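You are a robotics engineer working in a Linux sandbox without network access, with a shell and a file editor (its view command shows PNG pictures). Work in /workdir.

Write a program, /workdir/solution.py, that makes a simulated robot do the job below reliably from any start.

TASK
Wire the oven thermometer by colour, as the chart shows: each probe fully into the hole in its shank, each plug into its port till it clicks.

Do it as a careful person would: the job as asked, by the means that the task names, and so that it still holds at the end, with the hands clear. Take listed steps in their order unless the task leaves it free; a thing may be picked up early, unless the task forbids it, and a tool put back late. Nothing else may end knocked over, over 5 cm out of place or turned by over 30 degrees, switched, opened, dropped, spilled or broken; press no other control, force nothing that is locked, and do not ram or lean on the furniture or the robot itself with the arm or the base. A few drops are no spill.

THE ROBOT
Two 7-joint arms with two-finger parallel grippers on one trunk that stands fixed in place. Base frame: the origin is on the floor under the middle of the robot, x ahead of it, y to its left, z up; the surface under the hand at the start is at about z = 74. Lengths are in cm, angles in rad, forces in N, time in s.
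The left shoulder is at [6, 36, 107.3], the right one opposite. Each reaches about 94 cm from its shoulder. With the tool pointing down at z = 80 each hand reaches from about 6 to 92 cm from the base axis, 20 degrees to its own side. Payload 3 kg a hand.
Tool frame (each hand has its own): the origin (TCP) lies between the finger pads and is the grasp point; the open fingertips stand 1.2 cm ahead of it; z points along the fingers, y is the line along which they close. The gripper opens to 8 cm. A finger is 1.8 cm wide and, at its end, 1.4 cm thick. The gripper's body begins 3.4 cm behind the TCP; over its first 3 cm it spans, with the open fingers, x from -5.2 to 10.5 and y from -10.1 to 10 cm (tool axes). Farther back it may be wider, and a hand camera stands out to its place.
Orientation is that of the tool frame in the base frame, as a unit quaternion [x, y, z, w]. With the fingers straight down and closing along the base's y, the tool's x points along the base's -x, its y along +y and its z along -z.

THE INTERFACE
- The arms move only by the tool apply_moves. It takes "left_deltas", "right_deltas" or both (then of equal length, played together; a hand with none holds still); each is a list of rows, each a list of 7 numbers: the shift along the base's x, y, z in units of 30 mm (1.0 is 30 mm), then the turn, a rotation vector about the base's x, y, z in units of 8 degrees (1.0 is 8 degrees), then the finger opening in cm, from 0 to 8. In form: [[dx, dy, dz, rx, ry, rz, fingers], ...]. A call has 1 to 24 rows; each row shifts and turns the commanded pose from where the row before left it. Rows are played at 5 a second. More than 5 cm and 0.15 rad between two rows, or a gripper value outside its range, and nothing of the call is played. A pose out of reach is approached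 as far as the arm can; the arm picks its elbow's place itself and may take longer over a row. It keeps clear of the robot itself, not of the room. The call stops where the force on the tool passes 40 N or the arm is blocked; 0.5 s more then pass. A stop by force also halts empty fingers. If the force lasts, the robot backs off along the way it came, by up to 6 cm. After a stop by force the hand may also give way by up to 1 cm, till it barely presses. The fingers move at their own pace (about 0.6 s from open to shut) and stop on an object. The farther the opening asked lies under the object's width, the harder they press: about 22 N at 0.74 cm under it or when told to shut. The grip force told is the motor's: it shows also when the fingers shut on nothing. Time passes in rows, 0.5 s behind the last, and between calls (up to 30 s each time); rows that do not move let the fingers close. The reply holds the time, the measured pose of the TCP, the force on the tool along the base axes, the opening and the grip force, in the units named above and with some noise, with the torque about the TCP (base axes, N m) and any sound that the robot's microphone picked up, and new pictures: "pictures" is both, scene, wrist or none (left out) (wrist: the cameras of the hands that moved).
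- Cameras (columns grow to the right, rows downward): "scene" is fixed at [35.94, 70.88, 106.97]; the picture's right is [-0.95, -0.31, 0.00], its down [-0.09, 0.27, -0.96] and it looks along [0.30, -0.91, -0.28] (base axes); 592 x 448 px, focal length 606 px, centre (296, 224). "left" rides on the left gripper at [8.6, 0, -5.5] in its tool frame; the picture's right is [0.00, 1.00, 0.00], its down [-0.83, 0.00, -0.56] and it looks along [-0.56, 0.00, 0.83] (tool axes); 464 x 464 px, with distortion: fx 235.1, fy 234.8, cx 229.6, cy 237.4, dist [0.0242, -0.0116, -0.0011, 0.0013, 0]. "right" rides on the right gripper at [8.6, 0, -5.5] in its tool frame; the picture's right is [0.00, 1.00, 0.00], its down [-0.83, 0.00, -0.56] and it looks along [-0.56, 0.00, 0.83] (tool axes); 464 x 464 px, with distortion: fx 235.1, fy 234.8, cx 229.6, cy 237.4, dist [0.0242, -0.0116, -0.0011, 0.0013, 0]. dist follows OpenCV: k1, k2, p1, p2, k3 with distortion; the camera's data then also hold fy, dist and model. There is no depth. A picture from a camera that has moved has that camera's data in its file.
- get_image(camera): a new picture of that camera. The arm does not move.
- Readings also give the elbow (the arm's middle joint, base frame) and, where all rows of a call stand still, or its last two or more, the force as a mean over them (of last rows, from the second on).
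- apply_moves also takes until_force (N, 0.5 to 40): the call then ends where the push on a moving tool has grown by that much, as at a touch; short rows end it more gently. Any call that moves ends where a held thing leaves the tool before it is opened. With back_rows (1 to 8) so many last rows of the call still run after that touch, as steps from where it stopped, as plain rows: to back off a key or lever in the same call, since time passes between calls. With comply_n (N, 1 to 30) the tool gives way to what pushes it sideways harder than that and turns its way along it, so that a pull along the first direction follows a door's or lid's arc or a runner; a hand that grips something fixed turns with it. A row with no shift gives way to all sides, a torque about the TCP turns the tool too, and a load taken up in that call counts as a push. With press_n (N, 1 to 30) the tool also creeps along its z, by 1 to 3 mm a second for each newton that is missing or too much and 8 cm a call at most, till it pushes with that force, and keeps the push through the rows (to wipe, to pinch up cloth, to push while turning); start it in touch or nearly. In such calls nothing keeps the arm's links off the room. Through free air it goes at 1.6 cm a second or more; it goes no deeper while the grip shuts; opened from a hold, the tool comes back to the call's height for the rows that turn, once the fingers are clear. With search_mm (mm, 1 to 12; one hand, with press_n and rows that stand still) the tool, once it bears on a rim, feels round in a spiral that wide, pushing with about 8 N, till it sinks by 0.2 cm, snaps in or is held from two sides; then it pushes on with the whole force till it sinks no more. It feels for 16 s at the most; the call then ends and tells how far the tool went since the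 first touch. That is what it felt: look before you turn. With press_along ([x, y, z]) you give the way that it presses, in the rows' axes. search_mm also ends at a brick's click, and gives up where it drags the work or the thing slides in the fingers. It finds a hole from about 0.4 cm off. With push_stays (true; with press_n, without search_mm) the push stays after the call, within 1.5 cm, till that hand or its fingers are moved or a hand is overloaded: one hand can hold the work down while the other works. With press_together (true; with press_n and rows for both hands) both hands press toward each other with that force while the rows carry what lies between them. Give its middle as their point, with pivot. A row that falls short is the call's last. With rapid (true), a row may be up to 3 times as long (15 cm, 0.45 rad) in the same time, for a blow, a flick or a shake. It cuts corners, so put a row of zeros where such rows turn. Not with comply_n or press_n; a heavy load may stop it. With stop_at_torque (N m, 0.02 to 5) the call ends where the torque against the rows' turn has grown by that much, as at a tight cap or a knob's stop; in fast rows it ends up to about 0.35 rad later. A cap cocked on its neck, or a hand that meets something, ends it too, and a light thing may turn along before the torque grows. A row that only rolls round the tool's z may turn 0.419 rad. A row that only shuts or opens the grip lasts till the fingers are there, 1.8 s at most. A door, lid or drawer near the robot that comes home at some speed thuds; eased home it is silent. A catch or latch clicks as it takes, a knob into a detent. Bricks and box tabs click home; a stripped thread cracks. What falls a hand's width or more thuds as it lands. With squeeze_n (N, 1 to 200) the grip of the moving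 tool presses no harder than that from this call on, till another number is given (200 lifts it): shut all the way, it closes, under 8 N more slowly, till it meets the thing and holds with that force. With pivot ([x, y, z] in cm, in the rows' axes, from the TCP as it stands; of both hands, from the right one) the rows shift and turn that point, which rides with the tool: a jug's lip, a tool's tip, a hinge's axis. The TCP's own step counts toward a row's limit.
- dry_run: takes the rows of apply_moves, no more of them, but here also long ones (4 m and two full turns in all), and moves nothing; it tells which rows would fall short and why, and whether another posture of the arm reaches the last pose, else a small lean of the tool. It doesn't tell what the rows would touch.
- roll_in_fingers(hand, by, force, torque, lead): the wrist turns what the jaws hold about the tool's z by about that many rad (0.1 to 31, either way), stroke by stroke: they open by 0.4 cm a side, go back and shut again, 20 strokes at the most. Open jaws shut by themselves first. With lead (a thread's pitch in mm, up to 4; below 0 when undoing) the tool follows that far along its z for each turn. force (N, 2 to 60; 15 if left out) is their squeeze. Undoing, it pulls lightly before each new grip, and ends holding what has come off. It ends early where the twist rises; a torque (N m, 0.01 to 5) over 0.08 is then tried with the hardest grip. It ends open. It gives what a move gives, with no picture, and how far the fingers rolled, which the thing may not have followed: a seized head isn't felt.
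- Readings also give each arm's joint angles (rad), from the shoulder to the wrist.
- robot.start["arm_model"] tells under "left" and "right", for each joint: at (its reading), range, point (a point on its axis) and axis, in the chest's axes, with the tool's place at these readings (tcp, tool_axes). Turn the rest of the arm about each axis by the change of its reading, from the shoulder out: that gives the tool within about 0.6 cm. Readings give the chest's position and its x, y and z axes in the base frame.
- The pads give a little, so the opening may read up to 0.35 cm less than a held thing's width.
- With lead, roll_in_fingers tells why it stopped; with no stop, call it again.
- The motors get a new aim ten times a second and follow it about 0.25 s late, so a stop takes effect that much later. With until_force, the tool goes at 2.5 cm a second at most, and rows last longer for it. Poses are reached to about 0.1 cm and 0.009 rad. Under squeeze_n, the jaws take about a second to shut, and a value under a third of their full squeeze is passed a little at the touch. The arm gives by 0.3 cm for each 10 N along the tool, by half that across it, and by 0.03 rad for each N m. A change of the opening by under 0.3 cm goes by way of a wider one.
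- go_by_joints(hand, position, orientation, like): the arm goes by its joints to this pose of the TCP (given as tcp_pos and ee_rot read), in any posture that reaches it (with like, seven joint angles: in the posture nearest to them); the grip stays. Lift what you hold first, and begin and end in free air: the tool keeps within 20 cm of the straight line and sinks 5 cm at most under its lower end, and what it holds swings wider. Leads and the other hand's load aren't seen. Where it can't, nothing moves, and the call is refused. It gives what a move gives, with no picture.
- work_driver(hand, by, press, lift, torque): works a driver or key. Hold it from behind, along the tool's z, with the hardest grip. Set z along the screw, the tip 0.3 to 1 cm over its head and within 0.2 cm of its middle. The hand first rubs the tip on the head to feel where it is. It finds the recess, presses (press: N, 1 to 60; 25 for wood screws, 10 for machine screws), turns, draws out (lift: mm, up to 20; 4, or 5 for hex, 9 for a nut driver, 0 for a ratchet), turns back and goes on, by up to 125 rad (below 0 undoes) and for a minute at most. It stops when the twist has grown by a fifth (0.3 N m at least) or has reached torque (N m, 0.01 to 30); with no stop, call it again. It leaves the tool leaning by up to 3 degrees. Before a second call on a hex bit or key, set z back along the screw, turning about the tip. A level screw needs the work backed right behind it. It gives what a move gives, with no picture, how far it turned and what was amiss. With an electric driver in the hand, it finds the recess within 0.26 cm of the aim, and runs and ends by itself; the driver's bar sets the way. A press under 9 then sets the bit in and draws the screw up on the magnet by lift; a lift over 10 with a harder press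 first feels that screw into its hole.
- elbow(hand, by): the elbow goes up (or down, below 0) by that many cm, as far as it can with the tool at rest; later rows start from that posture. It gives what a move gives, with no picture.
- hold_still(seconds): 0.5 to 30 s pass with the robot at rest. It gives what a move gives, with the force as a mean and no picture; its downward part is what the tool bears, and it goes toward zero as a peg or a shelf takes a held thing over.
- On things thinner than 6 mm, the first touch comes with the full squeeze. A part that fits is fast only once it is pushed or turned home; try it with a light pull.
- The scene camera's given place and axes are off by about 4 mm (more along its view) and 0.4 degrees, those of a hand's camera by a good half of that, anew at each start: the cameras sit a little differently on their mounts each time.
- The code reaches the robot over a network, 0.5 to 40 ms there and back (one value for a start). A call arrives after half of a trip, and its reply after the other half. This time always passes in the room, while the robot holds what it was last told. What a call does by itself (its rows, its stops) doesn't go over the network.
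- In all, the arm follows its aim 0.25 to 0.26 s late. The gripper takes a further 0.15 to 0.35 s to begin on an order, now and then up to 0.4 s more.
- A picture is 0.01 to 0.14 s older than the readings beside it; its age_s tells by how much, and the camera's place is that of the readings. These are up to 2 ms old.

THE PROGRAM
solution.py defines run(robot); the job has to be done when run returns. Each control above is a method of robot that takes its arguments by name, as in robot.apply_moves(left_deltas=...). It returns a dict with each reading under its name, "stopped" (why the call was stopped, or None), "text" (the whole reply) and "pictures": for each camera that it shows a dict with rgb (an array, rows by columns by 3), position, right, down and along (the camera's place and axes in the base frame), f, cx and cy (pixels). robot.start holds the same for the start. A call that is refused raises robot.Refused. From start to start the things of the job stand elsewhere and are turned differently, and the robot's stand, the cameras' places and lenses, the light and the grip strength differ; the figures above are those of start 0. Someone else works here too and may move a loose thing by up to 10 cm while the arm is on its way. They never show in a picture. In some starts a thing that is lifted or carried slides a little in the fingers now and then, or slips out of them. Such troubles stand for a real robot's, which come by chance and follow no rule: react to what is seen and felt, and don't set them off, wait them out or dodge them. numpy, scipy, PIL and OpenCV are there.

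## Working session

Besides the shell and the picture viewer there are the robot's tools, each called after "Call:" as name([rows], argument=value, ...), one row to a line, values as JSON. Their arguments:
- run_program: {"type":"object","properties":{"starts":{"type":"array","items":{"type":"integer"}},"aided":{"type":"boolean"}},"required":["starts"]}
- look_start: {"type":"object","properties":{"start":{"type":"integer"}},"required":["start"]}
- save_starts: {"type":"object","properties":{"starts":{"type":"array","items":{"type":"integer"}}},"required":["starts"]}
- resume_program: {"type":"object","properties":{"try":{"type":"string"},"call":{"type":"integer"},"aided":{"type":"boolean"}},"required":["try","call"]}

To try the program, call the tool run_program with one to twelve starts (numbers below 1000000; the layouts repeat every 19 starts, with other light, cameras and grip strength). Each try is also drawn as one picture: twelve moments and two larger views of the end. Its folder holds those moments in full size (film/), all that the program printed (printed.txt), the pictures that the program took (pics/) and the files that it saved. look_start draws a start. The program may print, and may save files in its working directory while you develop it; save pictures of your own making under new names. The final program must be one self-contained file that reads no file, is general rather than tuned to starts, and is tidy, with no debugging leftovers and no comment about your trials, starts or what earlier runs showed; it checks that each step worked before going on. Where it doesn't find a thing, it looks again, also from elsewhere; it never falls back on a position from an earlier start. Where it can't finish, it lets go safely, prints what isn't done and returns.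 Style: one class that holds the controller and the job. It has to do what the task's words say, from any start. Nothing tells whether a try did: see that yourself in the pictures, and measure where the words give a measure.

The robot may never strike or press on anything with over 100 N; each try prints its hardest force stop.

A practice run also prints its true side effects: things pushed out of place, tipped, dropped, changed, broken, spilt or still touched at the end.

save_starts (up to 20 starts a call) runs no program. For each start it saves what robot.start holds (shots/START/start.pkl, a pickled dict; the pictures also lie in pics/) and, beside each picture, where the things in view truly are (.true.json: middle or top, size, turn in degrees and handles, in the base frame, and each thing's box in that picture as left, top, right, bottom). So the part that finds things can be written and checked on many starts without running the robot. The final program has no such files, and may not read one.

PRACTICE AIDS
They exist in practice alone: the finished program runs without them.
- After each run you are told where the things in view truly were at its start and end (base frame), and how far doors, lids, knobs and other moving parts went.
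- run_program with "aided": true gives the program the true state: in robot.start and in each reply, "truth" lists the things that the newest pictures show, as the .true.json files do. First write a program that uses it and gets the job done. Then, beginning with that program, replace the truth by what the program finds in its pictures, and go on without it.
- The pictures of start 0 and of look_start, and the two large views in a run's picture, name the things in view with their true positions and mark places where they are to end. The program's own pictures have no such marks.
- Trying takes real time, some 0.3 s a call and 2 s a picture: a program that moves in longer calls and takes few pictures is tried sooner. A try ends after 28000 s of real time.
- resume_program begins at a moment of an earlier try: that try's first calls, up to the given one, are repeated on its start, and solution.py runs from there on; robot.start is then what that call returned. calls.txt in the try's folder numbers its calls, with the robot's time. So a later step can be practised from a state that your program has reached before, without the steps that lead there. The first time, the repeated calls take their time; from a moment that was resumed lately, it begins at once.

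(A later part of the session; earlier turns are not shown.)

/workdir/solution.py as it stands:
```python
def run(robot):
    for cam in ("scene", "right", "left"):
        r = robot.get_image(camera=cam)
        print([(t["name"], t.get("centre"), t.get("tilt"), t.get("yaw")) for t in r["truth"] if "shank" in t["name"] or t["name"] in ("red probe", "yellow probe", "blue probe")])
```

```bash
cd /workdir && cat tools/build.sh && wc -l src/*.py && tools/build.sh dev && python -c "import ast;ast.parse(open('solution.py').read())" && awk 'length>120' solution.py | head
```

```text
#!/bin/bash
# build.sh dev | final
cd /workdir
if [ "$1" = final ]; then cat src/[a-d]_*.py | grep -v '# DEV$' > solution.py; else cat src/[a-d]_*.py tools/dev.py > solution.py; fi
python3 -m py_compile solution.py && wc -l solution.py
   82 src/a_head.py
  381 src/b_vision.py
   44 src/c_calib.py
 1084 src/d_job.py
 1591 total
1657 solution.py
    dev("fit", found.sum(1), np.percentile(misses, [50, 85, 100]), state[:12] * np.tile([1, 1, 1, 57, 57, 57], 2))  # DEV
                "until_force" in options or dev("stopped", hand, poses[-1], self.tcp(hand), self.reading["stopped"][:160])  # DEV
            dev("found", colour, kind, 0, peg.rating, peg.shoulder, yaw_of(-peg.way), dev_error(peg), "crowding", self.crowding(view, peg, spots, 2.8), "flat", flat, "handy", handy)  # DEV
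        dev("fitheld", peg and (peg.rating, peg.outline, np.degrees(np.arcsin(np.cross(before.way, peg.way) @ axes[:, 1])), (tip_of(peg) - tip_of(before)) @ np.column_stack([np.cross(axes[:, 1], UP), axes[:, 1], UP]), dev_error(peg)))  # DEV
            dev("searched", self.tip_offset(hand, held)[:2], -self.tip_offset(hand, held)[2], self.snapped, self.force(hand))  # DEV
                dev("pushed", self.tip_offset(hand, held)[:2], -self.tip_offset(hand, held)[2], self.snapped, self.force(hand))  # DEV
    DEV.log.append(dict(call=DEV.calls, tag=sys._getframe(2).f_code.co_name + "<" + sys._getframe(3).f_code.co_name, cam=hand, pic=reply["pictures"][hand], truth=reply.get("truth"),
                        read={k: v for k, v in reply.items() if k not in ("pictures", "text", "truth")}, mount=job.mount[hand].copy(),
                        table=job.table, ports=job.ports and {k: v.copy() for k, v in job.ports.items()}, holes=job.holes and {k: v.copy() for k, v in job.holes.items()}, seated=set(job.seated), lying=dict(job.lying)))
    im[job.clutter] = im[job.clutter] // 2 + np.array([100, 0, 100], np.uint8); c = job.cords.any(-1); im[c] = im[c] // 2 + 120
```

```bash
cd /workdir && cat src/a_head.py && sed -n 1,330p src/d_job.py
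```

```text
"""Wires an oven thermometer by colour: the four probes into their shanks, then the four plugs into their ports.

Probes and plugs ("pegs") lie flat. A hand takes one leaning back by 45 degrees and sets it in leaning forward by
45 degrees, after the other hand's camera has seen from the side how it sits in the fingers. A peg that cannot be
taken so where it lies is first pinched from above and laid down in a free place.
Lengths are in cm, angles in degrees, forces in N.
"""
import itertools
from types import SimpleNamespace

import cv2
import numpy as np
from scipy.ndimage import maximum_filter1d
from scipy.optimize import least_squares, linear_sum_assignment
from scipy.spatial.distance import cdist
from scipy.spatial.transform import Rotation

HANDS = ("left", "right")
SIDE = {"left": 1, "right": -1}
COLOURS = ("red", "yellow", "green", "blue")
KINDS = ("probe", "plug")
UP = np.array([0.0, 0.0, 1.0])

# A peg is placed by its shoulder (where the metal meets the grip) and by the way that its tip points.
METAL = {"probe": 3.6, "plug": 1.4}
GRIP = {"probe": 4.0, "plug": 2.6}
RELIEF = 1.0
RADIUS, METAL_RADIUS = 0.62, 0.16
CORD = 42.0

PORT_HEIGHT, PORT_PITCH, PORT_RADIUS = 3.2, 3.1, 1.17
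HOLE_HEIGHT, HOLE_PITCH, HOLE_RADIUS, RING_RADIUS = 5.9, 6.8, 0.28, 0.43
TIE_HEIGHT, TIE_DISTANCE = 4.3, 6.9
HOLE_MATCH = 0.55

# The hand camera's place and its axes (right, down, along) in the tool frame.
CAMERA_PLACE = np.array([8.6, 0.0, -5.5])
CAMERA_AXES = np.array([[0.0, -0.8274, -0.5616], [1.0, 0.0, 0.0], [0.0, -0.5616, 0.8274]])


# ---------------------------------------------------------------------------------------------------- geometry

def unit(v):
    v = np.asarray(v, float)
    return v / np.maximum(np.linalg.norm(v, axis=-1, keepdims=True), 1e-9)


def distance(a, b):
    return float(np.linalg.norm(np.asarray(a, float) - b))


def heading(yaw):
    yaw = np.radians(yaw)
    return np.stack([np.cos(yaw), np.sin(yaw), np.zeros_like(yaw)], -1)


def yaw_of(v):
    return float(np.degrees(np.arctan2(v[1], v[0])))


def wrapped(angle):
    return (angle + 180) % 360 - 180


def trust(change, error):
    """The share of a measured change to believe, given the measurement's usual error."""
    return change ** 2 / (change ** 2 + error ** 2)


def tool_axes(yaw, tilt):
    """The tool's axes when the fingers lean by `tilt` from straight down toward the heading `yaw`."""
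    ahead, sin, cos = heading(yaw), np.sin(np.radians(tilt)), np.cos(np.radians(tilt))
    x, z = -ahead * cos - UP * sin, ahead * sin - UP * cos
    return np.column_stack([x, np.cross(z, x), z])


def level_grid(middle, reach, step):
    """Points of the level square around `middle`; rows run along y and columns along x."""
    count = int(round(reach / step))
    x, y = np.meshgrid(np.arange(-count, count + 1) * step, np.arange(-count, count + 1) * step)
    return np.asarray(middle, float) + np.stack([x, y, np.zeros_like(x)], -1)


# ----------------------------------------------------------------------------------------------------- the hand

def box_points(xs, ys, zs):
    return np.array(list(itertools.product(xs, ys, zs)), float)


def finger_points(opening):
    parts = [box_points((-wide, 0, wide), side * (opening / 2 + np.array([0, thick / 2, thick])), [z])
             for side in (-1, 1) for wide, thick, z in ((0.9, 1.45, 1.2), (0.9, 1.5, -0.4), (1.1, 2.1, -1.9))]
    return np.vstack(parts)


BODY_POINTS = np.vstack([
    box_points((-1.9, 0, 1.9), np.linspace(-10.1, 10.1, 25), [-3.4]),
    box_points((-2.7, 2.7), np.linspace(-10.1, 10.1, 25), [-5.0]),
    box_points((-3.2, 3.2), np.linspace(-10.1, 10.1, 21), (-7.0, -9.0)),
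    box_points((-5.2, -4), (-1.5, 0, 1.5), (-4.5, -6.3, -8.1)),
    *(box_points([x], (-2.1, -0.7, 0.7, 2.1), [z]) for x, z in ((9.6, -4.9), (11, -6.9), (7.6, -6.2), (5.5, -7))),
    *(heading(np.arange(0, 360, 20.0)) * 6 - UP * z for z in (12, 15, 18, 21, 24, 27))])


def hand_points(pose, opening, carried=()):
    return pose[0] + np.vstack([finger_points(opening), BODY_POINTS, *carried]) @ tool_axes(pose[1], pose[2]).T


def other_hand(hand):
    return HANDS[1 - HANDS.index(hand)]


def wrist_turns_to(hand, yaw):
    return -185 < yaw * SIDE[hand] < 90


def between(start, end, share):
    """A pose is the TCP's place, its yaw and its tilt."""
    return tuple(a + share * (b - a) for a, b in zip(start, end))


def at_height(pose, height):
    return np.array([*pose[0][:2], height]), pose[1], pose[2]


def drawn_back(pose):
    """The pose from which the fingers are just clear of what they held."""
    return pose[0] - 6 * tool_axes(pose[1], pose[2])[:, 2], pose[1], pose[2]


def in_tool(peg, tcp, axes):
    return changed(peg, shoulder=(peg.shoulder - tcp) @ axes, way=peg.way @ axes)


def box_distance(points, middle, back, half):
    """Signed distance to a level box whose first axis lies along `back`."""
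    local = np.abs((points - middle) @ np.column_stack([back, np.cross(UP, back), UP])) - half
    return np.linalg.norm(np.maximum(local, 0), axis=-1) + np.minimum(local.max(-1), 0)


def segment_distance(points, start, end):
    span = end - start
    share = np.clip((points - start) @ span / (span @ span + 1e-9), 0, 1)
    return np.linalg.norm(points - start - share[..., None] * span, axis=-1)


# ------------------------------------------------------------------------------------------------------- the job

class Wiring:
    """Moves the hands, keeps track of what lies where, and does the job."""

    LEAN = 45
    OPEN = 2.5  # the opening with which the fingers come down around a peg
    TAKE_BEHIND = {"probe": 3.0, "plug": 1.9}  # how far behind its shoulder a peg is taken
    ACROSS = 48  # with the fingers turned farther outward than this, the arm lies across the other's way
    HOVER = 4.0  # the tip's height over the socket while the cameras look
    SLACK = 2.5  # how far a standing probe's cord may be drawn
    BARE = {"probe": 1.7, "plug": 1.2}  # how far around a socket no other cord may lie
    MAP_STEP = 0.25

    def __init__(self, robot):
        self.robot = robot
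        self.reading = robot.start
        self.opening = {hand: 8.0 for hand in HANDS}
        self.yaw = {hand: 0.0 for hand in HANDS}
        self.mount = {hand: np.zeros(6) for hand in HANDS}
        self.table = 74.0
        self.ports = self.holes = None  # by colour: the middle of the socket's mouth
        self.seated = {}  # by colour and kind: whether the peg in that socket is surely home
        self.lying = {}  # by colour and kind: the loose peg as last seen
        self.taken = None  # the peg in the fingers, as it lay before
        self.failed_pinches = []
        self.snapped = False
        self.map_grid = self.clutter = self.cords = self.clutter_gap = self.cord_gap = None

    # ------------------------------------------------------------------------------------------------ moving

    def tcp(self, hand):
        return np.array(self.reading[hand + "_tcp_pos"], float)

    def axes(self, hand):
        return Rotation.from_quat(self.reading[hand + "_ee_rot"]).as_matrix()

    def pose(self, hand):
        """The TCP's place, its yaw (counted on past half a turn) and its tilt."""
        axes = self.axes(hand)
        yaw = self.yaw[hand] + wrapped(yaw_of(axes[:, 1]) - 90 - self.yaw[hand])
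        return self.tcp(hand), yaw, float(np.degrees(np.arctan2(axes[:, 2] @ heading(yaw), -axes[2, 2])))

    def rows(self, hand, poses, step, turn):
        """Rows that lead from where the hand is through these poses."""
        last, place, axes = self.pose(hand), self.tcp(hand), self.axes(hand)
        rows = []
        for pose in poses:
            angle = np.hypot(pose[1] - last[1], pose[2] - last[2])
            count = int(np.ceil(max(distance(pose[0], last[0]) / step, angle / turn, 1)))
            for share in np.arange(1, count + 1) / count:
                next_place, yaw, tilt = between(last, pose, share)
                next_axes = tool_axes(yaw, tilt)
                turn_by = Rotation.from_matrix(next_axes @ axes.T).as_rotvec(degrees=True)
                rows.append([float(v) for v in (*(next_place - place) / 3, *turn_by / 8, self.opening[hand])])
                place, axes = next_place, next_axes
            last = pose
        return rows

    def send(self, hand, rows, **options):
        self.reading = self.robot.apply_moves(**{hand + "_deltas": rows}, **options)
        self.yaw[hand] = self.pose(hand)[1]
        self.snapped |= any("heard" in line and "snap" in line for line in self.reading["text"].splitlines())
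        return self.reading

    def rest(self, hand, count=1, **options):
        return self.send(hand, [[0.0] * 6 + [float(self.opening[hand])]] * count, **options)

    def move(self, hand, *poses, step=2.6, turn=7.0, **options):
        """Goes through the poses; tells whether the hand arrived."""
        rows = self.rows(hand, poses, step, turn)
        for first in range(0, len(rows), 22):
            if self.send(hand, rows[first:first + 22], **options)["stopped"]:
                "until_force" in options or dev("stopped", hand, poses[-1], self.tcp(hand), self.reading["stopped"][:160])  # DEV
                return False
        place, yaw, tilt = self.pose(hand)
        if not (distance(place, poses[-1][0]) < 0.6 and np.hypot(yaw - poses[-1][1], tilt - poses[-1][2]) < 4):  # DEV
            dev("short", hand, poses[-1], self.pose(hand), self.reading[hand + "_joint angles"])  # DEV
        return distance(place, poses[-1][0]) < 0.6 and np.hypot(yaw - poses[-1][1], tilt - poses[-1][2]) < 4

    def shift(self, hand, by, **options):
        place, yaw, tilt = self.pose(hand)
        return self.move(hand, (place + by, yaw, tilt), **options)

    def grip(self, hand, opening, **options):
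        self.opening[hand] = opening
        return self.rest(hand, 2, **options)[hand + "_grip_width"]

    def holds(self, hand):
        return self.opening[hand] == 0 and self.reading[hand + "_grip_width"] > 0.12

    def force(self, hand):
        return np.array(self.reading[hand + "_contact_force"], float)

    def high(self, pose):
        """The pose raised to the height at which the hand and what it holds pass over everything."""
        return at_height(pose, max(pose[0][2], self.table + 17.5))

    def way_to(self, hand, pose):
        return [self.high(self.pose(hand)), self.high(pose), pose]

    def travel(self, hand, pose, **options):
        self.park(other_hand(hand))
        return self.move(hand, *self.way_to(hand, pose), **options)

    def reaches(self, hand, poses):
        for step in (10, 20, 40):
            rows = self.rows(hand, poses, step, 3 * step)
            if len(rows) <= 24:
                break
        try:
            text = self.robot.dry_run(**{hand + "_deltas": rows})["text"]
        except self.robot.Refused:
            return False
        if "every row is in reach" not in text:  # DEV
            dev("unreached", hand, poses[-1], text[:230])  # DEV
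        return "every row is in reach" in text

    def within_arm(self, hand, pose):
        """A quick test of whether the arm is long enough for the pose."""
        shoulder = np.array(self.robot.start["chest position"]) + [6, 36 * SIDE[hand], 0]
        axes = tool_axes(pose[1], pose[2])
        wrist = pose[0] - 20.7 * axes[:, 2]
        back = shoulder - wrist
        level = back - axes[:, 2] * (back @ axes[:, 2])
        return 27 < np.linalg.norm(back - 8.8 * unit(level)) < 70

    def park(self, hand):
        """Takes the hand out of the other's way, with the arm in the posture it had at the start. A move by the
        joints swings wide, so it begins only high over everything."""
        middle = self.row()[0][1] if self.ports else 0.0
        place = np.array([52, middle + 33 * SIDE[hand], self.table + 27])
        if distance(self.tcp(hand), place) < 2:
            return
        for share in (1, 0.6, 0.2):
            over, yaw, tilt = self.high(self.pose(hand))
            self.move(hand, (over, share * yaw, tilt), (place, 0, 0))
            if self.tcp(hand)[2] > over[2] - 1:
                break
        else:
            return
        home = self.robot.start[hand + "_joint angles"]
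        if np.abs(np.subtract(self.reading[hand + "_joint angles"], home)).max() > 1.3:
            dev("posture", hand, self.reading[hand + "_joint angles"])  # DEV
            try:
                self.reading = self.robot.go_by_joints(hand=hand, position=[float(v) for v in place],
                                                       orientation=[0.0, 1.0, 0.0, 0.0], like=list(home))
                self.yaw[hand] = 0.0
            except self.robot.Refused:
                pass

    # ----------------------------------------------------------------------------------------------- looking

    def look(self, hand):
        reply = self.rest(hand, pictures="wrist")
        dev_view(self, hand, reply)  # DEV
        return make_view(reply["pictures"][hand], self.tcp(hand), self.axes(hand), reply[hand + "_grip_width"],
                         self.mount[hand])

    def view_pose(self, hand, target, yaw, tilt, away):
        """The pose that has the target a little above the picture's middle, leaning otherwise if out of reach."""
        poses = []
        for lean in tilt + np.array(sorted(range(-20, 46, 3), key=lambda ease: abs(ease - 1))) - 1:
            axes = tool_axes(yaw, lean)
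            sight = axes @ CAMERA_AXES @ unit([0, -0.12, 1])
            poses.append((target - sight * away - axes @ CAMERA_PLACE, yaw, lean))
        fit = (pose for pose in poses if self.within_arm(hand, pose) and self.within_arm(hand, self.high(pose))
               and pose[0][2] > min(poses[0][0][2] - 1, self.table + 13))
        return next(fit, None)

    def look_at(self, hand, target, yaw, tilt, away):
        poses = (self.view_pose(hand, target, turned, tilt, away) for turned in (yaw, yaw / 2, 0, -30 * SIDE[hand]))
        pose = next((pose for pose in poses if pose), None)
        if pose:
            self.travel(hand, pose)
        return self.look(hand)

    def row(self):
        """The middle of the row of ports, and the level direction from the thermometer's display toward it."""
        middle, yaw, _ = row_pose(by_colour(self.ports))
        return middle, heading(yaw - 90)

    def tin(self):
        """The middle of the row of holes, and the level direction from the holes toward the bones."""
        middle, yaw, _ = row_pose(by_colour(self.holes))
        return middle, heading(yaw - 90)

    def socket(self, colour, kind):
        return (self.holes if kind == "probe" else self.ports)[colour]

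    def find_thermometer(self):
        for hand in HANDS:
            view = make_view(self.robot.start["pictures"][hand], self.tcp(hand), self.axes(hand), 8, self.mount[hand])
            self.ports = self.ports or find_ports(view, self.table)
        for hand in HANDS:
            for x, y in ((60, 8), (48, 16), (66, 22)):
                if not self.ports:
                    view = self.look_at(hand, np.array([x, y * SIDE[hand], self.table]), 0, -15, 32)
                    self.ports = find_ports(view, self.table)
        return bool(self.ports)

    def calibrate(self):
        """Looks at ports and holes from several sides with both hands, to place them and the cameras exactly."""
        views = {hand: [] for hand in HANDS}
        holes = None
        for hand in HANDS:
            for yaw, tilt, away in ((0, -12, 21), (-70, -34, 22), (-100, 0, 20), (-40, 15, 19), (30, 10, 21),
                                    (55, -35, 22)):
                middle, back = self.row()
                view = self.look_at(hand, middle + back * (2 if tilt < -20 else 5), yaw * SIDE[hand], tilt, away)
                views[hand].append(view)
                if holes is None:
                    self.ports = find_ports(view, self.table) or self.ports
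                    holes = find_holes(view, self.table, self.ports)
        fit = holes is not None and fit_mounts(views, self.ports, name_holes(sum(views.values(), []), holes))
        if fit:
            self.mount, self.ports, self.holes = fit
            self.table = self.row()[0][2] - PORT_HEIGHT
            dev_calibrated(self)  # DEV
        return bool(fit)

    def update_sockets(self, view):
        """Places the ports and the free holes anew from a view from above; gives those that it could place."""
        ports = find_ports(view, self.table) or self.ports
        places, clear = (np.array(part) for part in zip(*(fit_disc(view, colour, ports[colour]) for colour in COLOURS)))
        seen = set()
        if (clear > 0.5).sum() >= 2:
            ranks = row_pose(by_colour(ports))[2]
            weight = (clear ** 4 * (clear > 0.5))[:, None]
            middle, way = np.linalg.lstsq(np.column_stack([np.ones(4), ranks - 1.5]) * weight, places * weight, None)[0]
            self.ports = dict(zip(COLOURS, row_places(middle, yaw_of(way), ranks)))
            seen = {(colour, "plug") for colour in COLOURS}
        for colour in COLOURS:
            if (colour, "probe") not in self.seated:
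                place, quality = fit_hole(view, self.holes[colour], 1.8)
                if quality <= HOLE_MATCH:
                    place, quality = fit_hole(view, find_moved_hole(view, colour, self.holes, self.tin()[1]), 0.5)
                if quality > HOLE_MATCH:
                    self.holes[colour] = place
                    seen.add((colour, "probe"))
        return seen

    def check_sockets(self, hand, wanted):
        """Looks from above till these sockets are placed anew; tells whether they are."""
        wanted = set(wanted)
        for yaw, away in ((0, 22), (-35, 24), (30, 30)):
            if wanted:
                middle, back = self.row()
                wanted -= self.update_sockets(self.look_at(hand, middle + back * 4, yaw * SIDE[hand], -14, away))
        return not wanted

    def update_map(self, view):
        """Notes where the view shows something other than the bare table: bulky clutter, and cords or pegs."""
        if self.map_grid is None:
            self.map_grid = level_grid([*self.row()[0][:2], self.table + 0.3], 60, self.MAP_STEP)
            self.clutter = np.zeros(self.map_grid.shape[:2], bool)
            self.cords = np.zeros((*self.clutter.shape, len(COLOURS)), bool)
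        grid = self.map_grid
        seen = (sample(view, view.seen, grid) > 0.99) & (unit(view.eye - grid)[..., 2] > 0.55)
        warmth = cv2.GaussianBlur(sample(view, view.warmth, grid), (0, 0), 1.5)
        tints = np.stack([sample(view, view.tint[colour], grid) for colour in COLOURS], -1)
        tint = tints.max(-1)
        foreign = seen & ((warmth < 0.25 * np.median(warmth[seen])) | (tint > 0.5))
        bulky = cv2.morphologyEx(foreign.astype(np.uint8), cv2.MORPH_OPEN, np.ones((10, 10), np.uint8)) > 0
        thin = cv2.morphologyEx(tint, cv2.MORPH_TOPHAT, np.ones((9, 9), np.uint8)) > 0.14
        self.clutter[seen], self.cords[seen] = bulky[seen], (thin[..., None] & (tints == tint[..., None]))[seen]
```

```bash
cd /workdir && sed -n 330,720p src/d_job.py
```

```text
        self.clutter[seen], self.cords[seen] = bulky[seen], (thin[..., None] & (tints == tint[..., None]))[seen]
        self.clutter &= self.known_distance(grid + UP) > 5.5
        self.clutter_gap, self.cord_gap = (
            cv2.distanceTransform((~mask).astype(np.uint8), cv2.DIST_L2, 5) * self.MAP_STEP
            for mask in (self.clutter, self.cords.any(-1)))

    def on_map(self, layer, points):
        cells = np.clip(np.round((points - self.map_grid[0, 0]) / self.MAP_STEP).astype(int), 0, len(layer) - 1)
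        return layer[cells[..., 1], cells[..., 0]]

    def look_alikes(self, colour):
        """Places of things in this colour that are no lying pegs."""
        tie = self.holes[colour] + self.tin()[1] * TIE_DISTANCE + UP * (TIE_HEIGHT - HOLE_HEIGHT)
        standing = [self.socket(colour, kind) + UP * height for kind in KINDS if (colour, kind) in self.seated
                    for height in (1, GRIP[kind] - 0.5)]
        return [self.ports[colour], tie, *standing]

    def note_pegs(self, view, middle, mistaken):
        """Notes the loose pegs that the view shows."""
        for key, peg in list(self.lying.items()):
            if sample(view, view.seen, peg.shoulder + np.outer([1, -5], peg.way)).min() > 0.5:
                del self.lying[key]
        hole_middle, back = self.tin()
        for colour in COLOURS:
            if all((colour, kind) in self.seated for kind in KINDS):
                continue
            for peg in find_pegs(view, colour, self.table + RADIUS, middle, 32):
                place, key = grip_middle(peg), (colour, peg.kind)
                ends = peg.shoulder + np.outer([0.5, -GRIP[peg.kind] - 0.5], peg.way)
                if (key in self.seated or (place - hole_middle) @ back > 14
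                        or any(segment_distance(other, view.eye, place) < 1.5 for other in self.look_alikes(colour))
                        or any(distance(other[:2], place[:2]) < 2 for other in mistaken)
                        or sample(view, view.seen, ends).min() < 0.5):
                    continue
                peg.rating -= 0.25 * (self.on_map(self.clutter_gap, place) < 1)
                peg.rating -= 0.2 * (self.known_distance(place) < 0.5)
                if peg.rating > (self.lying[key].rating if key in self.lying else 0.42):
                    self.lying[key] = peg

    def search(self, hand, colour, kind, mistaken):
        """Looks over the table for the peg, first on the hand's own side, then farther afield."""
        for x, y in ((1, 20), (-10, 14), (12, 17), (3, 0), (0, 34), (0, -18)):
            middle = np.array([self.row()[0][0] + x, self.tin()[0][1] + y * SIDE[hand], self.table])
            looker = hand if y >= 0 else other_hand(hand)
            self.opening[looker] = 8.0
            view = self.look_at(looker, middle, 0, -22, 29)
            self.update_map(view)
            self.lying.pop((colour, kind), None)
            self.note_pegs(view, middle, mistaken)
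            dev_map(self, view)  # DEV
            if (colour, kind) in self.lying:
                return self.lying[colour, kind]
        return None

    def sight(self, hand, colour, kind, expected):
        """Finds the peg, first where it is expected, and places it exactly. Gives it and a view of it, or Nones."""
        mistaken = []
        for _ in range(5):
            expected = expected or self.search(hand, colour, kind, mistaken)
            if expected is None:
                break
            peg, view = self.inspect(self.nearest_hand(hand, expected), expected)
            if peg:
                self.lying[colour, kind] = peg
                self.update_map(view)
                return peg, view
            dev("mistaken", colour, kind, expected.shoulder, expected.rating)  # DEV
            mistaken.append(grip_middle(expected))
            expected = None
        return None, None

    def nearest_hand(self, hand, peg):
        return hand if (peg.shoulder[1] - self.row()[0][1]) * SIDE[hand] > -8 else other_hand(hand)

    def inspect(self, hand, peg):
        """Places the peg exactly from near by. Gives it, or None where it isn't there, and a view of it."""
        if self.known_distance(peg.shoulder + np.outer(np.linspace(1, -GRIP[peg.kind] - 1, 5), peg.way)).min() > 0.9:
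            if self.can_take(hand, peg, 0.5):
                self.opening[hand] = self.OPEN
                place, yaw, tilt = self.take_pose(peg)
                self.travel(hand, (place + UP * 4, yaw, tilt))
                view = self.look(hand)
            else:
                view = self.look_at(hand, grip_middle(peg), 0, -22, 20)
            for seen in find_pegs(view, peg.colour, self.table + RADIUS, grip_middle(peg), 12):
                if seen.kind == peg.kind and seen.rating > 0.72:
                    return seen, view
        return self.inspect_in_depth(hand, peg)

    def inspect_in_depth(self, hand, peg):
        """Places a peg that may lie on something from two views, one on either side of it."""
        middle, still = grip_middle(peg), np.zeros(3)
        self.opening[hand] = 8.0
        views = [self.look_at(hand, middle + unit(np.cross(UP, peg.way)) * aside, 0, -25, 23) for aside in (-5, 5)]
        found = []
        for height in self.table + RADIUS + np.array([0, 0.8, 1.6, 2.4, 3.2, 4.2, 5.2, 6.2]):
            for guess in find_pegs(views[0], peg.colour, height, middle, 7)[:2]:
                turns = [(still, UP * 0.5), (still, np.cross(UP, guess.way) * 0.6)]
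                free = [(axis, still) for axis in np.eye(3)] + turns
                found += [refine_peg(views, changed(guess, kind=kind), free, 0.45) for kind in KINDS]
        best = max((one for one in found if one.kind == peg.kind), key=lambda one: one.rating, default=None)
        dev("depth", best and (best.rating, best.shoulder, best.way, dev_error(best)))  # DEV
        if best is None or best.rating < 0.5 or any(
                one.rating > best.rating + 0.05 and axis_distance(best, grip_middle(one)) < 0.8 for one in found):
            return None, views[0]
        flat = self.refit_flat(views, best)
        return (flat if flat.rating > best.rating - 0.06 else best), views[0]

    def refit_flat(self, views, peg):
        """Places the peg anew, taken to lie flat on the table near where it was."""
        flat = changed(peg, way=unit(peg.way * [1, 1, 0]), shoulder=np.array([*peg.shoulder[:2], self.table + RADIUS]))
        still = np.zeros(3)
        return refine_peg(views, flat, [((1, 0, 0), still), ((0, 1, 0), still), (still, UP * 0.5)], 0.25)

    @staticmethod
    def intruders(view, peg, spots, start, end):
        """For spots along the peg's axis: how plainly cords and other pegs show on a patch as wide as a finger, between
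        these two distances to the peg's left. The values of each patch are in rising order."""
        side = unit(np.cross(UP, peg.way))
        along = np.asarray(spots, float)[:, None, None] + np.linspace(-1.05, 1.05, 15)[:, None]
        across = np.linspace(start, end, 23)
        points = peg.shoulder + along[..., None] * peg.way + across[:, None] * side
        bulk = np.select([along > 0.5, along > -GRIP[peg.kind] - 0.6], [METAL_RADIUS, RADIUS + 0.3], 0.55)
        own = (np.abs(across) < bulk) | (along < -GRIP[peg.kind] - RELIEF)
        seen = sample(view, cv2.erode(view.seen, np.ones((7, 7), np.uint8)), points) > 0.5
        shown = [sample(view, thin_tint(view, colour, peg.shoulder), points) * (seen & ~(own & (colour == peg.colour)))
                 for colour in COLOURS]
        return np.sort(np.max(shown, 0).reshape(len(along), -1))

    def crowding(self, view, peg, spots, opening):
        """For each spot: how plainly something else shows between pads that are this far apart."""
        return self.intruders(view, peg, spots, -opening / 2, opening / 2)[:, -6]

    def underfoot(self, view, peg, spots, opening):
        """For each spot: how plainly something wider than a cord shows where a finger would come down."""
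        return np.max([self.intruders(view, peg, spots, side * opening / 2, side * (opening / 2 + 1.45))[:, -100]
                       for side in (-1, 1)], 0)

    # ---------------------------------------------------------------------------------------------- planning

    def known_distance(self, points):
        """Distance to the thermometer, the tin's rim, the shanks, the standing pegs and the chart behind the tin."""
        middle, back = self.row()
        gaps = [box_distance(points, middle - back * 1.7 - UP * 1.6, back, [3.75, 6.75, 1.6])]
        middle, back = self.tin()
        height = points[..., 2] - self.table
        outline = box_distance(points * [1, 1, 0], middle * [1, 1, 0] + back * 2.8, back, [8.6, 14.3, 50])
        gaps.append(np.hypot(outline, np.maximum(height - 2.6, 0)) - 0.3)
        for hole in self.holes.values():
            core = hole - UP * 2.75
            gaps += [segment_distance(points, core - back * 0.9, core + back * 2.5) - 2.75,
                     segment_distance(points, core, core + back * 9) - 1.4]
        for colour, kind in self.seated:
            foot = self.socket(colour, kind)
            gaps.append(segment_distance(points, foot, foot + UP * (GRIP[kind] + RELIEF)) - RADIUS)
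        gaps.append(np.maximum(13.5 + 0.15 * height - (points - middle) @ back,
                               np.abs((points - middle) @ np.cross(UP, back)) - 23))
        return np.min(gaps, 0)

    def clearance(self, pose, opening, peg, clutter=True, carried=()):
        """The least gap between the hand, with the points that it carries, and all on the table but this peg."""
        points = hand_points(pose, opening, carried)
        gap = self.known_distance(points).min()
        if clutter:
            over = np.maximum(points[:, 2] - self.table - 3.3, 0)
            gap = min(gap, np.hypot(self.on_map(self.clutter_gap, points), over).min())
        for key, other in self.lying.items():
            if key != (peg.colour, peg.kind):
                gap = min(gap, axis_distance(other, points).min() - RADIUS + 0.3)
        return gap

    def room_between(self, start, end, held):
        """The least gap on the straight way between two poses, with a peg in the fingers."""
        carried = held.shoulder + np.outer(np.linspace(-GRIP[held.kind] - RELIEF, METAL[held.kind], 8), held.way)
        return min(self.clearance(between(start, end, share), 2 * RADIUS, held, carried=carried)
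                   for share in np.linspace(0, 1, 12))

    def take_pose(self, peg):
        """The leaning pose in which the flat peg is taken to be set in."""
        place = peg.shoulder - peg.way * self.TAKE_BEHIND[peg.kind]
        return np.array([*place[:2], self.table + 1.57]), yaw_of(-peg.way), -self.LEAN

    def can_take(self, hand, peg, room):
        pose = self.take_pose(peg)
        return (-100 < pose[1] * SIDE[hand] < 60 and self.within_arm(hand, self.high(pose))
                and self.within_arm(hand, pose) and self.clearance(pose, self.OPEN, peg) > room)

    def strain(self, plug, tail):
        """How much a move of the plug's tail to this place risks pulling at a shank that its cord has caught on."""
        hole, back, now = self.holes[plug.colour], self.tin()[1], tail_of(plug)
        risks = []
        for other in self.holes.values():
            if distance(other, hole) < 1.5 * HOLE_PITCH and distance(other, now) < distance(hole, now) + 0.1:
                for catch in (other, other + back * 9 - UP * 3):
                    free = CORD - 3 - distance(catch, hole + UP * 5)
                    before, after = distance(catch, now), distance(catch, tail)
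                    risks.append(0.25 * max(0, after - before) + 1.5 * max(0, after - max(before, free)))
        return max(risks)

    def tug(self, peg, place):
        """By how much this move would pull at the standing probes near by, if one's cord were caught with the peg."""
        near = [hole for colour, hole in self.holes.items()
                if (colour, "probe") in self.seated and distance(hole, self.holes[peg.colour]) < 1.5 * HOLE_PITCH]
        return max([0] + [distance(hole, place.shoulder) - distance(hole, peg.shoulder) for hole in near])

    def leashed(self, peg, place):
        """Where to end a move to this place, so that a cord caught with the peg still has slack."""
        rest = 1 - self.SLACK / max(self.tug(peg, place), self.SLACK)
        way = heading(yaw_of(place.way) + rest * wrapped(yaw_of(peg.way) - yaw_of(place.way)))
        return changed(place, shoulder=place.shoulder + rest * (peg.shoulder - place.shoulder) * [1, 1, 0], way=way)

    def in_the_way(self, peg, start, end):
        """How nearly the peg's cord, running from start to end, would lie over the other loose pegs."""
        return sum(max(0, 1 - segment_distance(grip_middle(other), start, end) / 3)
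                   for key, other in self.lying.items() if key != (peg.colour, peg.kind))

    def dragging(self, peg, place):
        """How much of the other cords the peg and its own would sweep sideways. A pull at a standing probe can roll
        its shank, so the cords of those count most."""
        anchor = tail_of(peg) - peg.way * 10
        lines = (np.vstack([np.linspace(tip_of(one), tail_of(one), 8), np.linspace(tail_of(one), anchor, 9)[1:]])
                 for one in (peg, place))
        swept = np.linspace(*lines, 25)
        areas = np.abs(np.cross(*np.gradient(swept, axis=(0, 1)))[..., 2])
        weights = [(colour != peg.colour) * (0.8 if (colour, "probe") in self.seated else 0.25) for colour in COLOURS]
        return float((areas * (self.on_map(self.cords, swept) @ weights)).sum())

    def moving_cost(self, hand, peg, place):
        """Favours a short move that leaves the cord straight behind the peg, on the hand's own side."""
        old, new = tail_of(peg), tail_of(place)
        anchor = old - peg.way * 10
        aside = (place.shoulder - self.row()[0])[1] * SIDE[hand]
        cost = 0.2 * distance(new, old) + 0.3 * max(0, 10 - distance(new, anchor)) + 3 * self.in_the_way(peg, old, new)
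        cost += (wrapped(yaw_of(place.way) - yaw_of(new - anchor)) / 35) ** 2 + 0.3 * max(0, 38 - place.shoulder[0])
        cost += self.dragging(peg, place) + 0.3 * max(0, 10 - aside)
        return cost + (self.strain(peg, new) if peg.kind == "plug" and (peg.colour, "probe") in self.seated else 0)

    def free_places(self, hand, peg, penalties=(), sprung=0.0):
        """For each heading, the best place where the peg lies clear and well for the hand, also if its cord turns it
        a little, or by as much as it has `sprung` before. The penalties are functions of the place."""
        middle = self.row()[0]
        bed = box_points(np.arange(-GRIP[peg.kind] - RELIEF - 1, METAL[peg.kind] + 0.5, 0.8), (-1.2, 0, 1.2), [0])
        places = []
        for yaw in np.array([-75, -55, -35, -15, 5, 25]) * SIDE[hand]:
            way = -heading(yaw)
            spread = bed @ np.array([way, np.cross(UP, way), UP])
            options = []
            for x, y in itertools.product(np.arange(-21, 8, 1.5), np.arange(-8, 36, 1.5)):
                shoulder = np.array([middle[0] + x, middle[1] + y * SIDE[hand], self.table + RADIUS])
                gap = min(self.on_map(layer, shoulder + spread).min() for layer in (self.cord_gap, self.clutter_gap))
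                if gap > 0.2:
                    place = changed(peg, shoulder=shoulder, way=way)
                    cost = self.moving_cost(hand, peg, place) + 3 * max(0, 1 - gap)
                    options.append((cost + sum(penalty(place) for penalty in penalties), place))
            places += itertools.islice(
                ((cost, place) for cost, place in sorted(options, key=lambda option: option[0])
                 if self.known_distance(place.shoulder + spread).min() > 1
                 and self.within_arm(self.nearest_hand(hand, peg), (place.shoulder, 0, 0))
                 and all(self.can_take(hand, changed(place, way=-heading(yaw + turn)), room)
                         for turn, room in ((0, 1.2), (-12, 0.4), (12, 0.4), (sprung, 0.4)))), 1)
        return sorted(places, key=lambda option: option[0])

    # ---------------------------------------------------------------------------------------------- handling

    def lower(self, hand, pose, force=4.0):
        """Goes the last way down to the pose, gently; gives how far above it the hand ended."""
        place, yaw, tilt = pose
        if self.tcp(hand)[2] > place[2] + 1.6:
            self.move(hand, (place + UP * 1.2, yaw, tilt), step=0.5, until_force=force + 2)
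        if self.tcp(hand)[2] < place[2] + 1.6:
            self.move(hand, pose, step=0.2, until_force=force)
        return self.tcp(hand)[2] - place[2]

    def back_away(self, hand):
        """Opens the fingers a little and rises."""
        if self.opening[hand] < self.OPEN:
            self.grip(hand, self.OPEN)
        self.shift(hand, UP * 4, step=1.3)

    def pinches(self, hand, peg, view):
        """Ways to pinch the peg from above, by its grip or its metal, the best first. Fingers that close a little askew
        turn the peg; a cord that lies close beside it is caught with it."""
        parts = (np.arange(0.1 - GRIP[peg.kind], 0, 0.3), 2.2), (np.arange(1.1, METAL[peg.kind] + 0.1, 0.3), 1.5)
        spots, openings, crowding, underfoot = np.hstack([
            [spots, np.full(len(spots), opening), self.crowding(view, peg, spots, opening),
             self.underfoot(view, peg, spots, opening)] for spots, opening in parts])
        dev("crowding", crowding.round(1), underfoot.round(1))  # DEV
        best = {}
        for (spot, opening, caught, blocked), turn, skew, tilt in itertools.product(
                zip(spots, openings, crowding > 0.4, underfoot > 0.35),
                range(-360, 361, 180), (0, 15, -15), (0, 20, -20)):
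            place, way = peg.shoulder + peg.way * spot, Rotation.from_rotvec(UP * skew, degrees=True).apply(peg.way)
            cost = 4 * caught + 5 * blocked + 2 * np.max(crowding * np.exp(-np.abs(spots - spot) / 1.5))
            cost += 5 * sum(distance(place, failed) < 0.9 for failed in self.failed_pinches)
            cost += 0.15 * abs(spot + GRIP[peg.kind] / 2) + 0.6 * (spot > 0) + abs(skew) / 8
            tips = max(place[2] - (0.26 if caught else 0.36) - abs(tilt) / 120, self.table + 0.1)
            reach = 1.2 * np.cos(np.radians(tilt)) + 0.9 * abs(np.sin(np.radians(tilt)))
            pose = np.array([*place[:2], tips + reach]), yaw_of(-peg.way) + turn + skew, tilt
            if wrist_turns_to(hand, pose[1]) and self.within_arm(hand, pose):
                gap = self.clearance(pose, opening, peg, clutter=False)
                cost += abs(pose[1]) / 120 + abs(tilt) / 30 + 6 * max(0, 0.7 - gap)
                if (turn, tilt) not in best or cost < best[turn, tilt].cost:
                    best[turn, tilt] = SimpleNamespace(
                        cost=cost, spot=spot, opening=float(opening), pose=pose, caught=caught, place=place,
                        peg=changed(peg, shoulder=place - way * spot, way=way))
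        return sorted(best.values(), key=lambda pinch: pinch.cost)

    def plan_move(self, hand, mover, peg, view, shunned, least, sprung):
        """The best pinch that the mover reaches, the pose in which it lays the peg down, and the peg's new place."""
        pinches = self.pinches(mover, peg, view)
        penalties = [lambda place: 3 * max(0, least - distance(place.shoulder, shunned))]
        snagged = any(axis_distance(peg, failed) < 1 for failed in self.failed_pinches)
        if snagged or pinches and pinches[0].caught:
            penalties.append(lambda place: 0.7 * self.tug(peg, place))
        plans = []
        for pinch, (cost, place), more in itertools.product(pinches, self.free_places(hand, peg, penalties, sprung),
                                                            (0, -360, 360)):
            place = self.leashed(pinch.peg, place) if snagged or pinch.caught else place
            turn = wrapped(yaw_of(place.way) - yaw_of(pinch.peg.way)) + more
            above = pinch.pose[0][2] - pinch.place[2] + 0.06
            down = place.shoulder + place.way * pinch.spot + UP * above, pinch.pose[1] + turn, pinch.pose[2]
            if abs(turn) < 240 and wrist_turns_to(mover, down[1]):
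                cost += 6 * max(0, 0.7 - self.clearance(down, pinch.opening, peg, clutter=False))
                plans.append((pinch.cost + cost + (abs(down[1]) + abs(turn)) / 120, pinch, down, place))
        for _, pinch, down, place in sorted(plans, key=lambda plan: plan[0])[:12]:
            if self.reaches(mover, [*self.way_to(mover, pinch.pose), at_height(down, down[0][2] + 4), down]):
                return pinch, down, place
        dev("no plan", len(plans))  # DEV
        return None

    def relocate(self, hand, peg, view, shunned, least, sprung=0.0):
        """Pinches the peg from above and lays it down ready for this hand, if possible at least this far from the
        shunned point. Gives the new place, or None."""
        mover = self.nearest_hand(hand, peg)
        plan = self.plan_move(hand, mover, peg, view, shunned, least, sprung)
        if plan is None:
            return None
        pinch, down, place = plan
        pose, self.opening[mover] = pinch.pose, pinch.opening
        laid = (self.travel(mover, at_height(pose, pose[0][2] + 4)) and self.lower(mover, pose) < 0.3
                and self.grip(mover, 0.0, comply_n=12) > 0.12)
        dev("relocate", pinch.spot, pose, down, laid, self.reading[mover + "_grip_width"])  # DEV
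        pinch.caught and dev("CAUGHT")  # DEV
        if laid:
            held = in_tool(pinch.peg, pose[0], tool_axes(pose[1], pose[2]))
            for lift, room in ((1.8, 0.5), (4, 1.2), (7, 1.5), (11, 2), (16, 0)):
                over = [at_height(end, pose[0][2] + lift) for end in (pose, down)]
                if self.room_between(*over, held) > room:
                    break
            dev("lift", lift)  # DEV
            self.taken = peg
            self.move(mover, *over, at_height(down, min(over[1][0][2], down[0][2] + 3)), step=1.2)
            laid = self.holds(mover) and self.lower(mover, down, 3.0) < 1
        if not laid:
            self.failed_pinches.append(pinch.place)
        self.back_away(mover)
        return place if laid else None

    def take(self, hand, peg):
        """Takes the flat peg with the leaning hand; gives how it lies in the tool frame, or None."""
        pose = self.take_pose(peg)
        self.opening[hand] = self.OPEN
        above = at_height(pose, pose[0][2] + 4)
        there = distance(self.tcp(hand), above[0]) < 1.5 or self.travel(hand, above)
        if there and self.lower(hand, pose) < 0.22 and 1.0 < self.grip(hand, 0.0) < 1.4:
            peg = self.refit_flat([self.look(hand)], peg)
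            held = in_tool(peg, self.tcp(hand), self.axes(hand))
            shoulder, way = held.shoulder, held.way
            dev("took", self.reading[hand + "_grip_width"], peg.rating, shoulder, way, dev_error(peg))  # DEV
            if peg.rating > 0.5 and abs(shoulder[1]) < 0.25 and abs(way[1]) < 0.08:
                return changed(peg, shoulder=shoulder * [1, 0, 1], way=unit(way * [1, 0, 1]))
        dev("take failed", self.tcp(hand) - pose[0], self.reading[hand + "_grip_width"])  # DEV
        self.back_away(hand)
        return None

    def fetch(self, hand, colour, kind):
        """Finds the peg, frees it if need be and takes it; gives how it lies in the tool frame, or None."""
        laid, failed = None, False
        for _ in range(7):
            peg, view = self.sight(hand, colour, kind, laid)
            if peg is None:
                break
            spots = np.linspace(-GRIP[kind] - 1, 0.45 - self.TAKE_BEHIND[kind], 4)
            crowded = self.crowding(view, peg, spots, 2.8).max() > 0.4
            flat = abs(peg.way[2]) < 1e-3 and abs(peg.shoulder[2] - self.table - RADIUS) < 1e-3
            handy = flat and self.nearest_hand(hand, peg) == hand and self.can_take(hand, peg, 0.4)
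            dev("found", colour, kind, 0, peg.rating, peg.shoulder, yaw_of(-peg.way), dev_error(peg), "crowding", self.crowding(view, peg, spots, 2.8), "flat", flat, "handy", handy)  # DEV
            if handy and not crowded and not failed and self.reaches(hand, [self.take_pose(peg)]):
                held = self.take(hand, peg)
                if held:
                    return held
```

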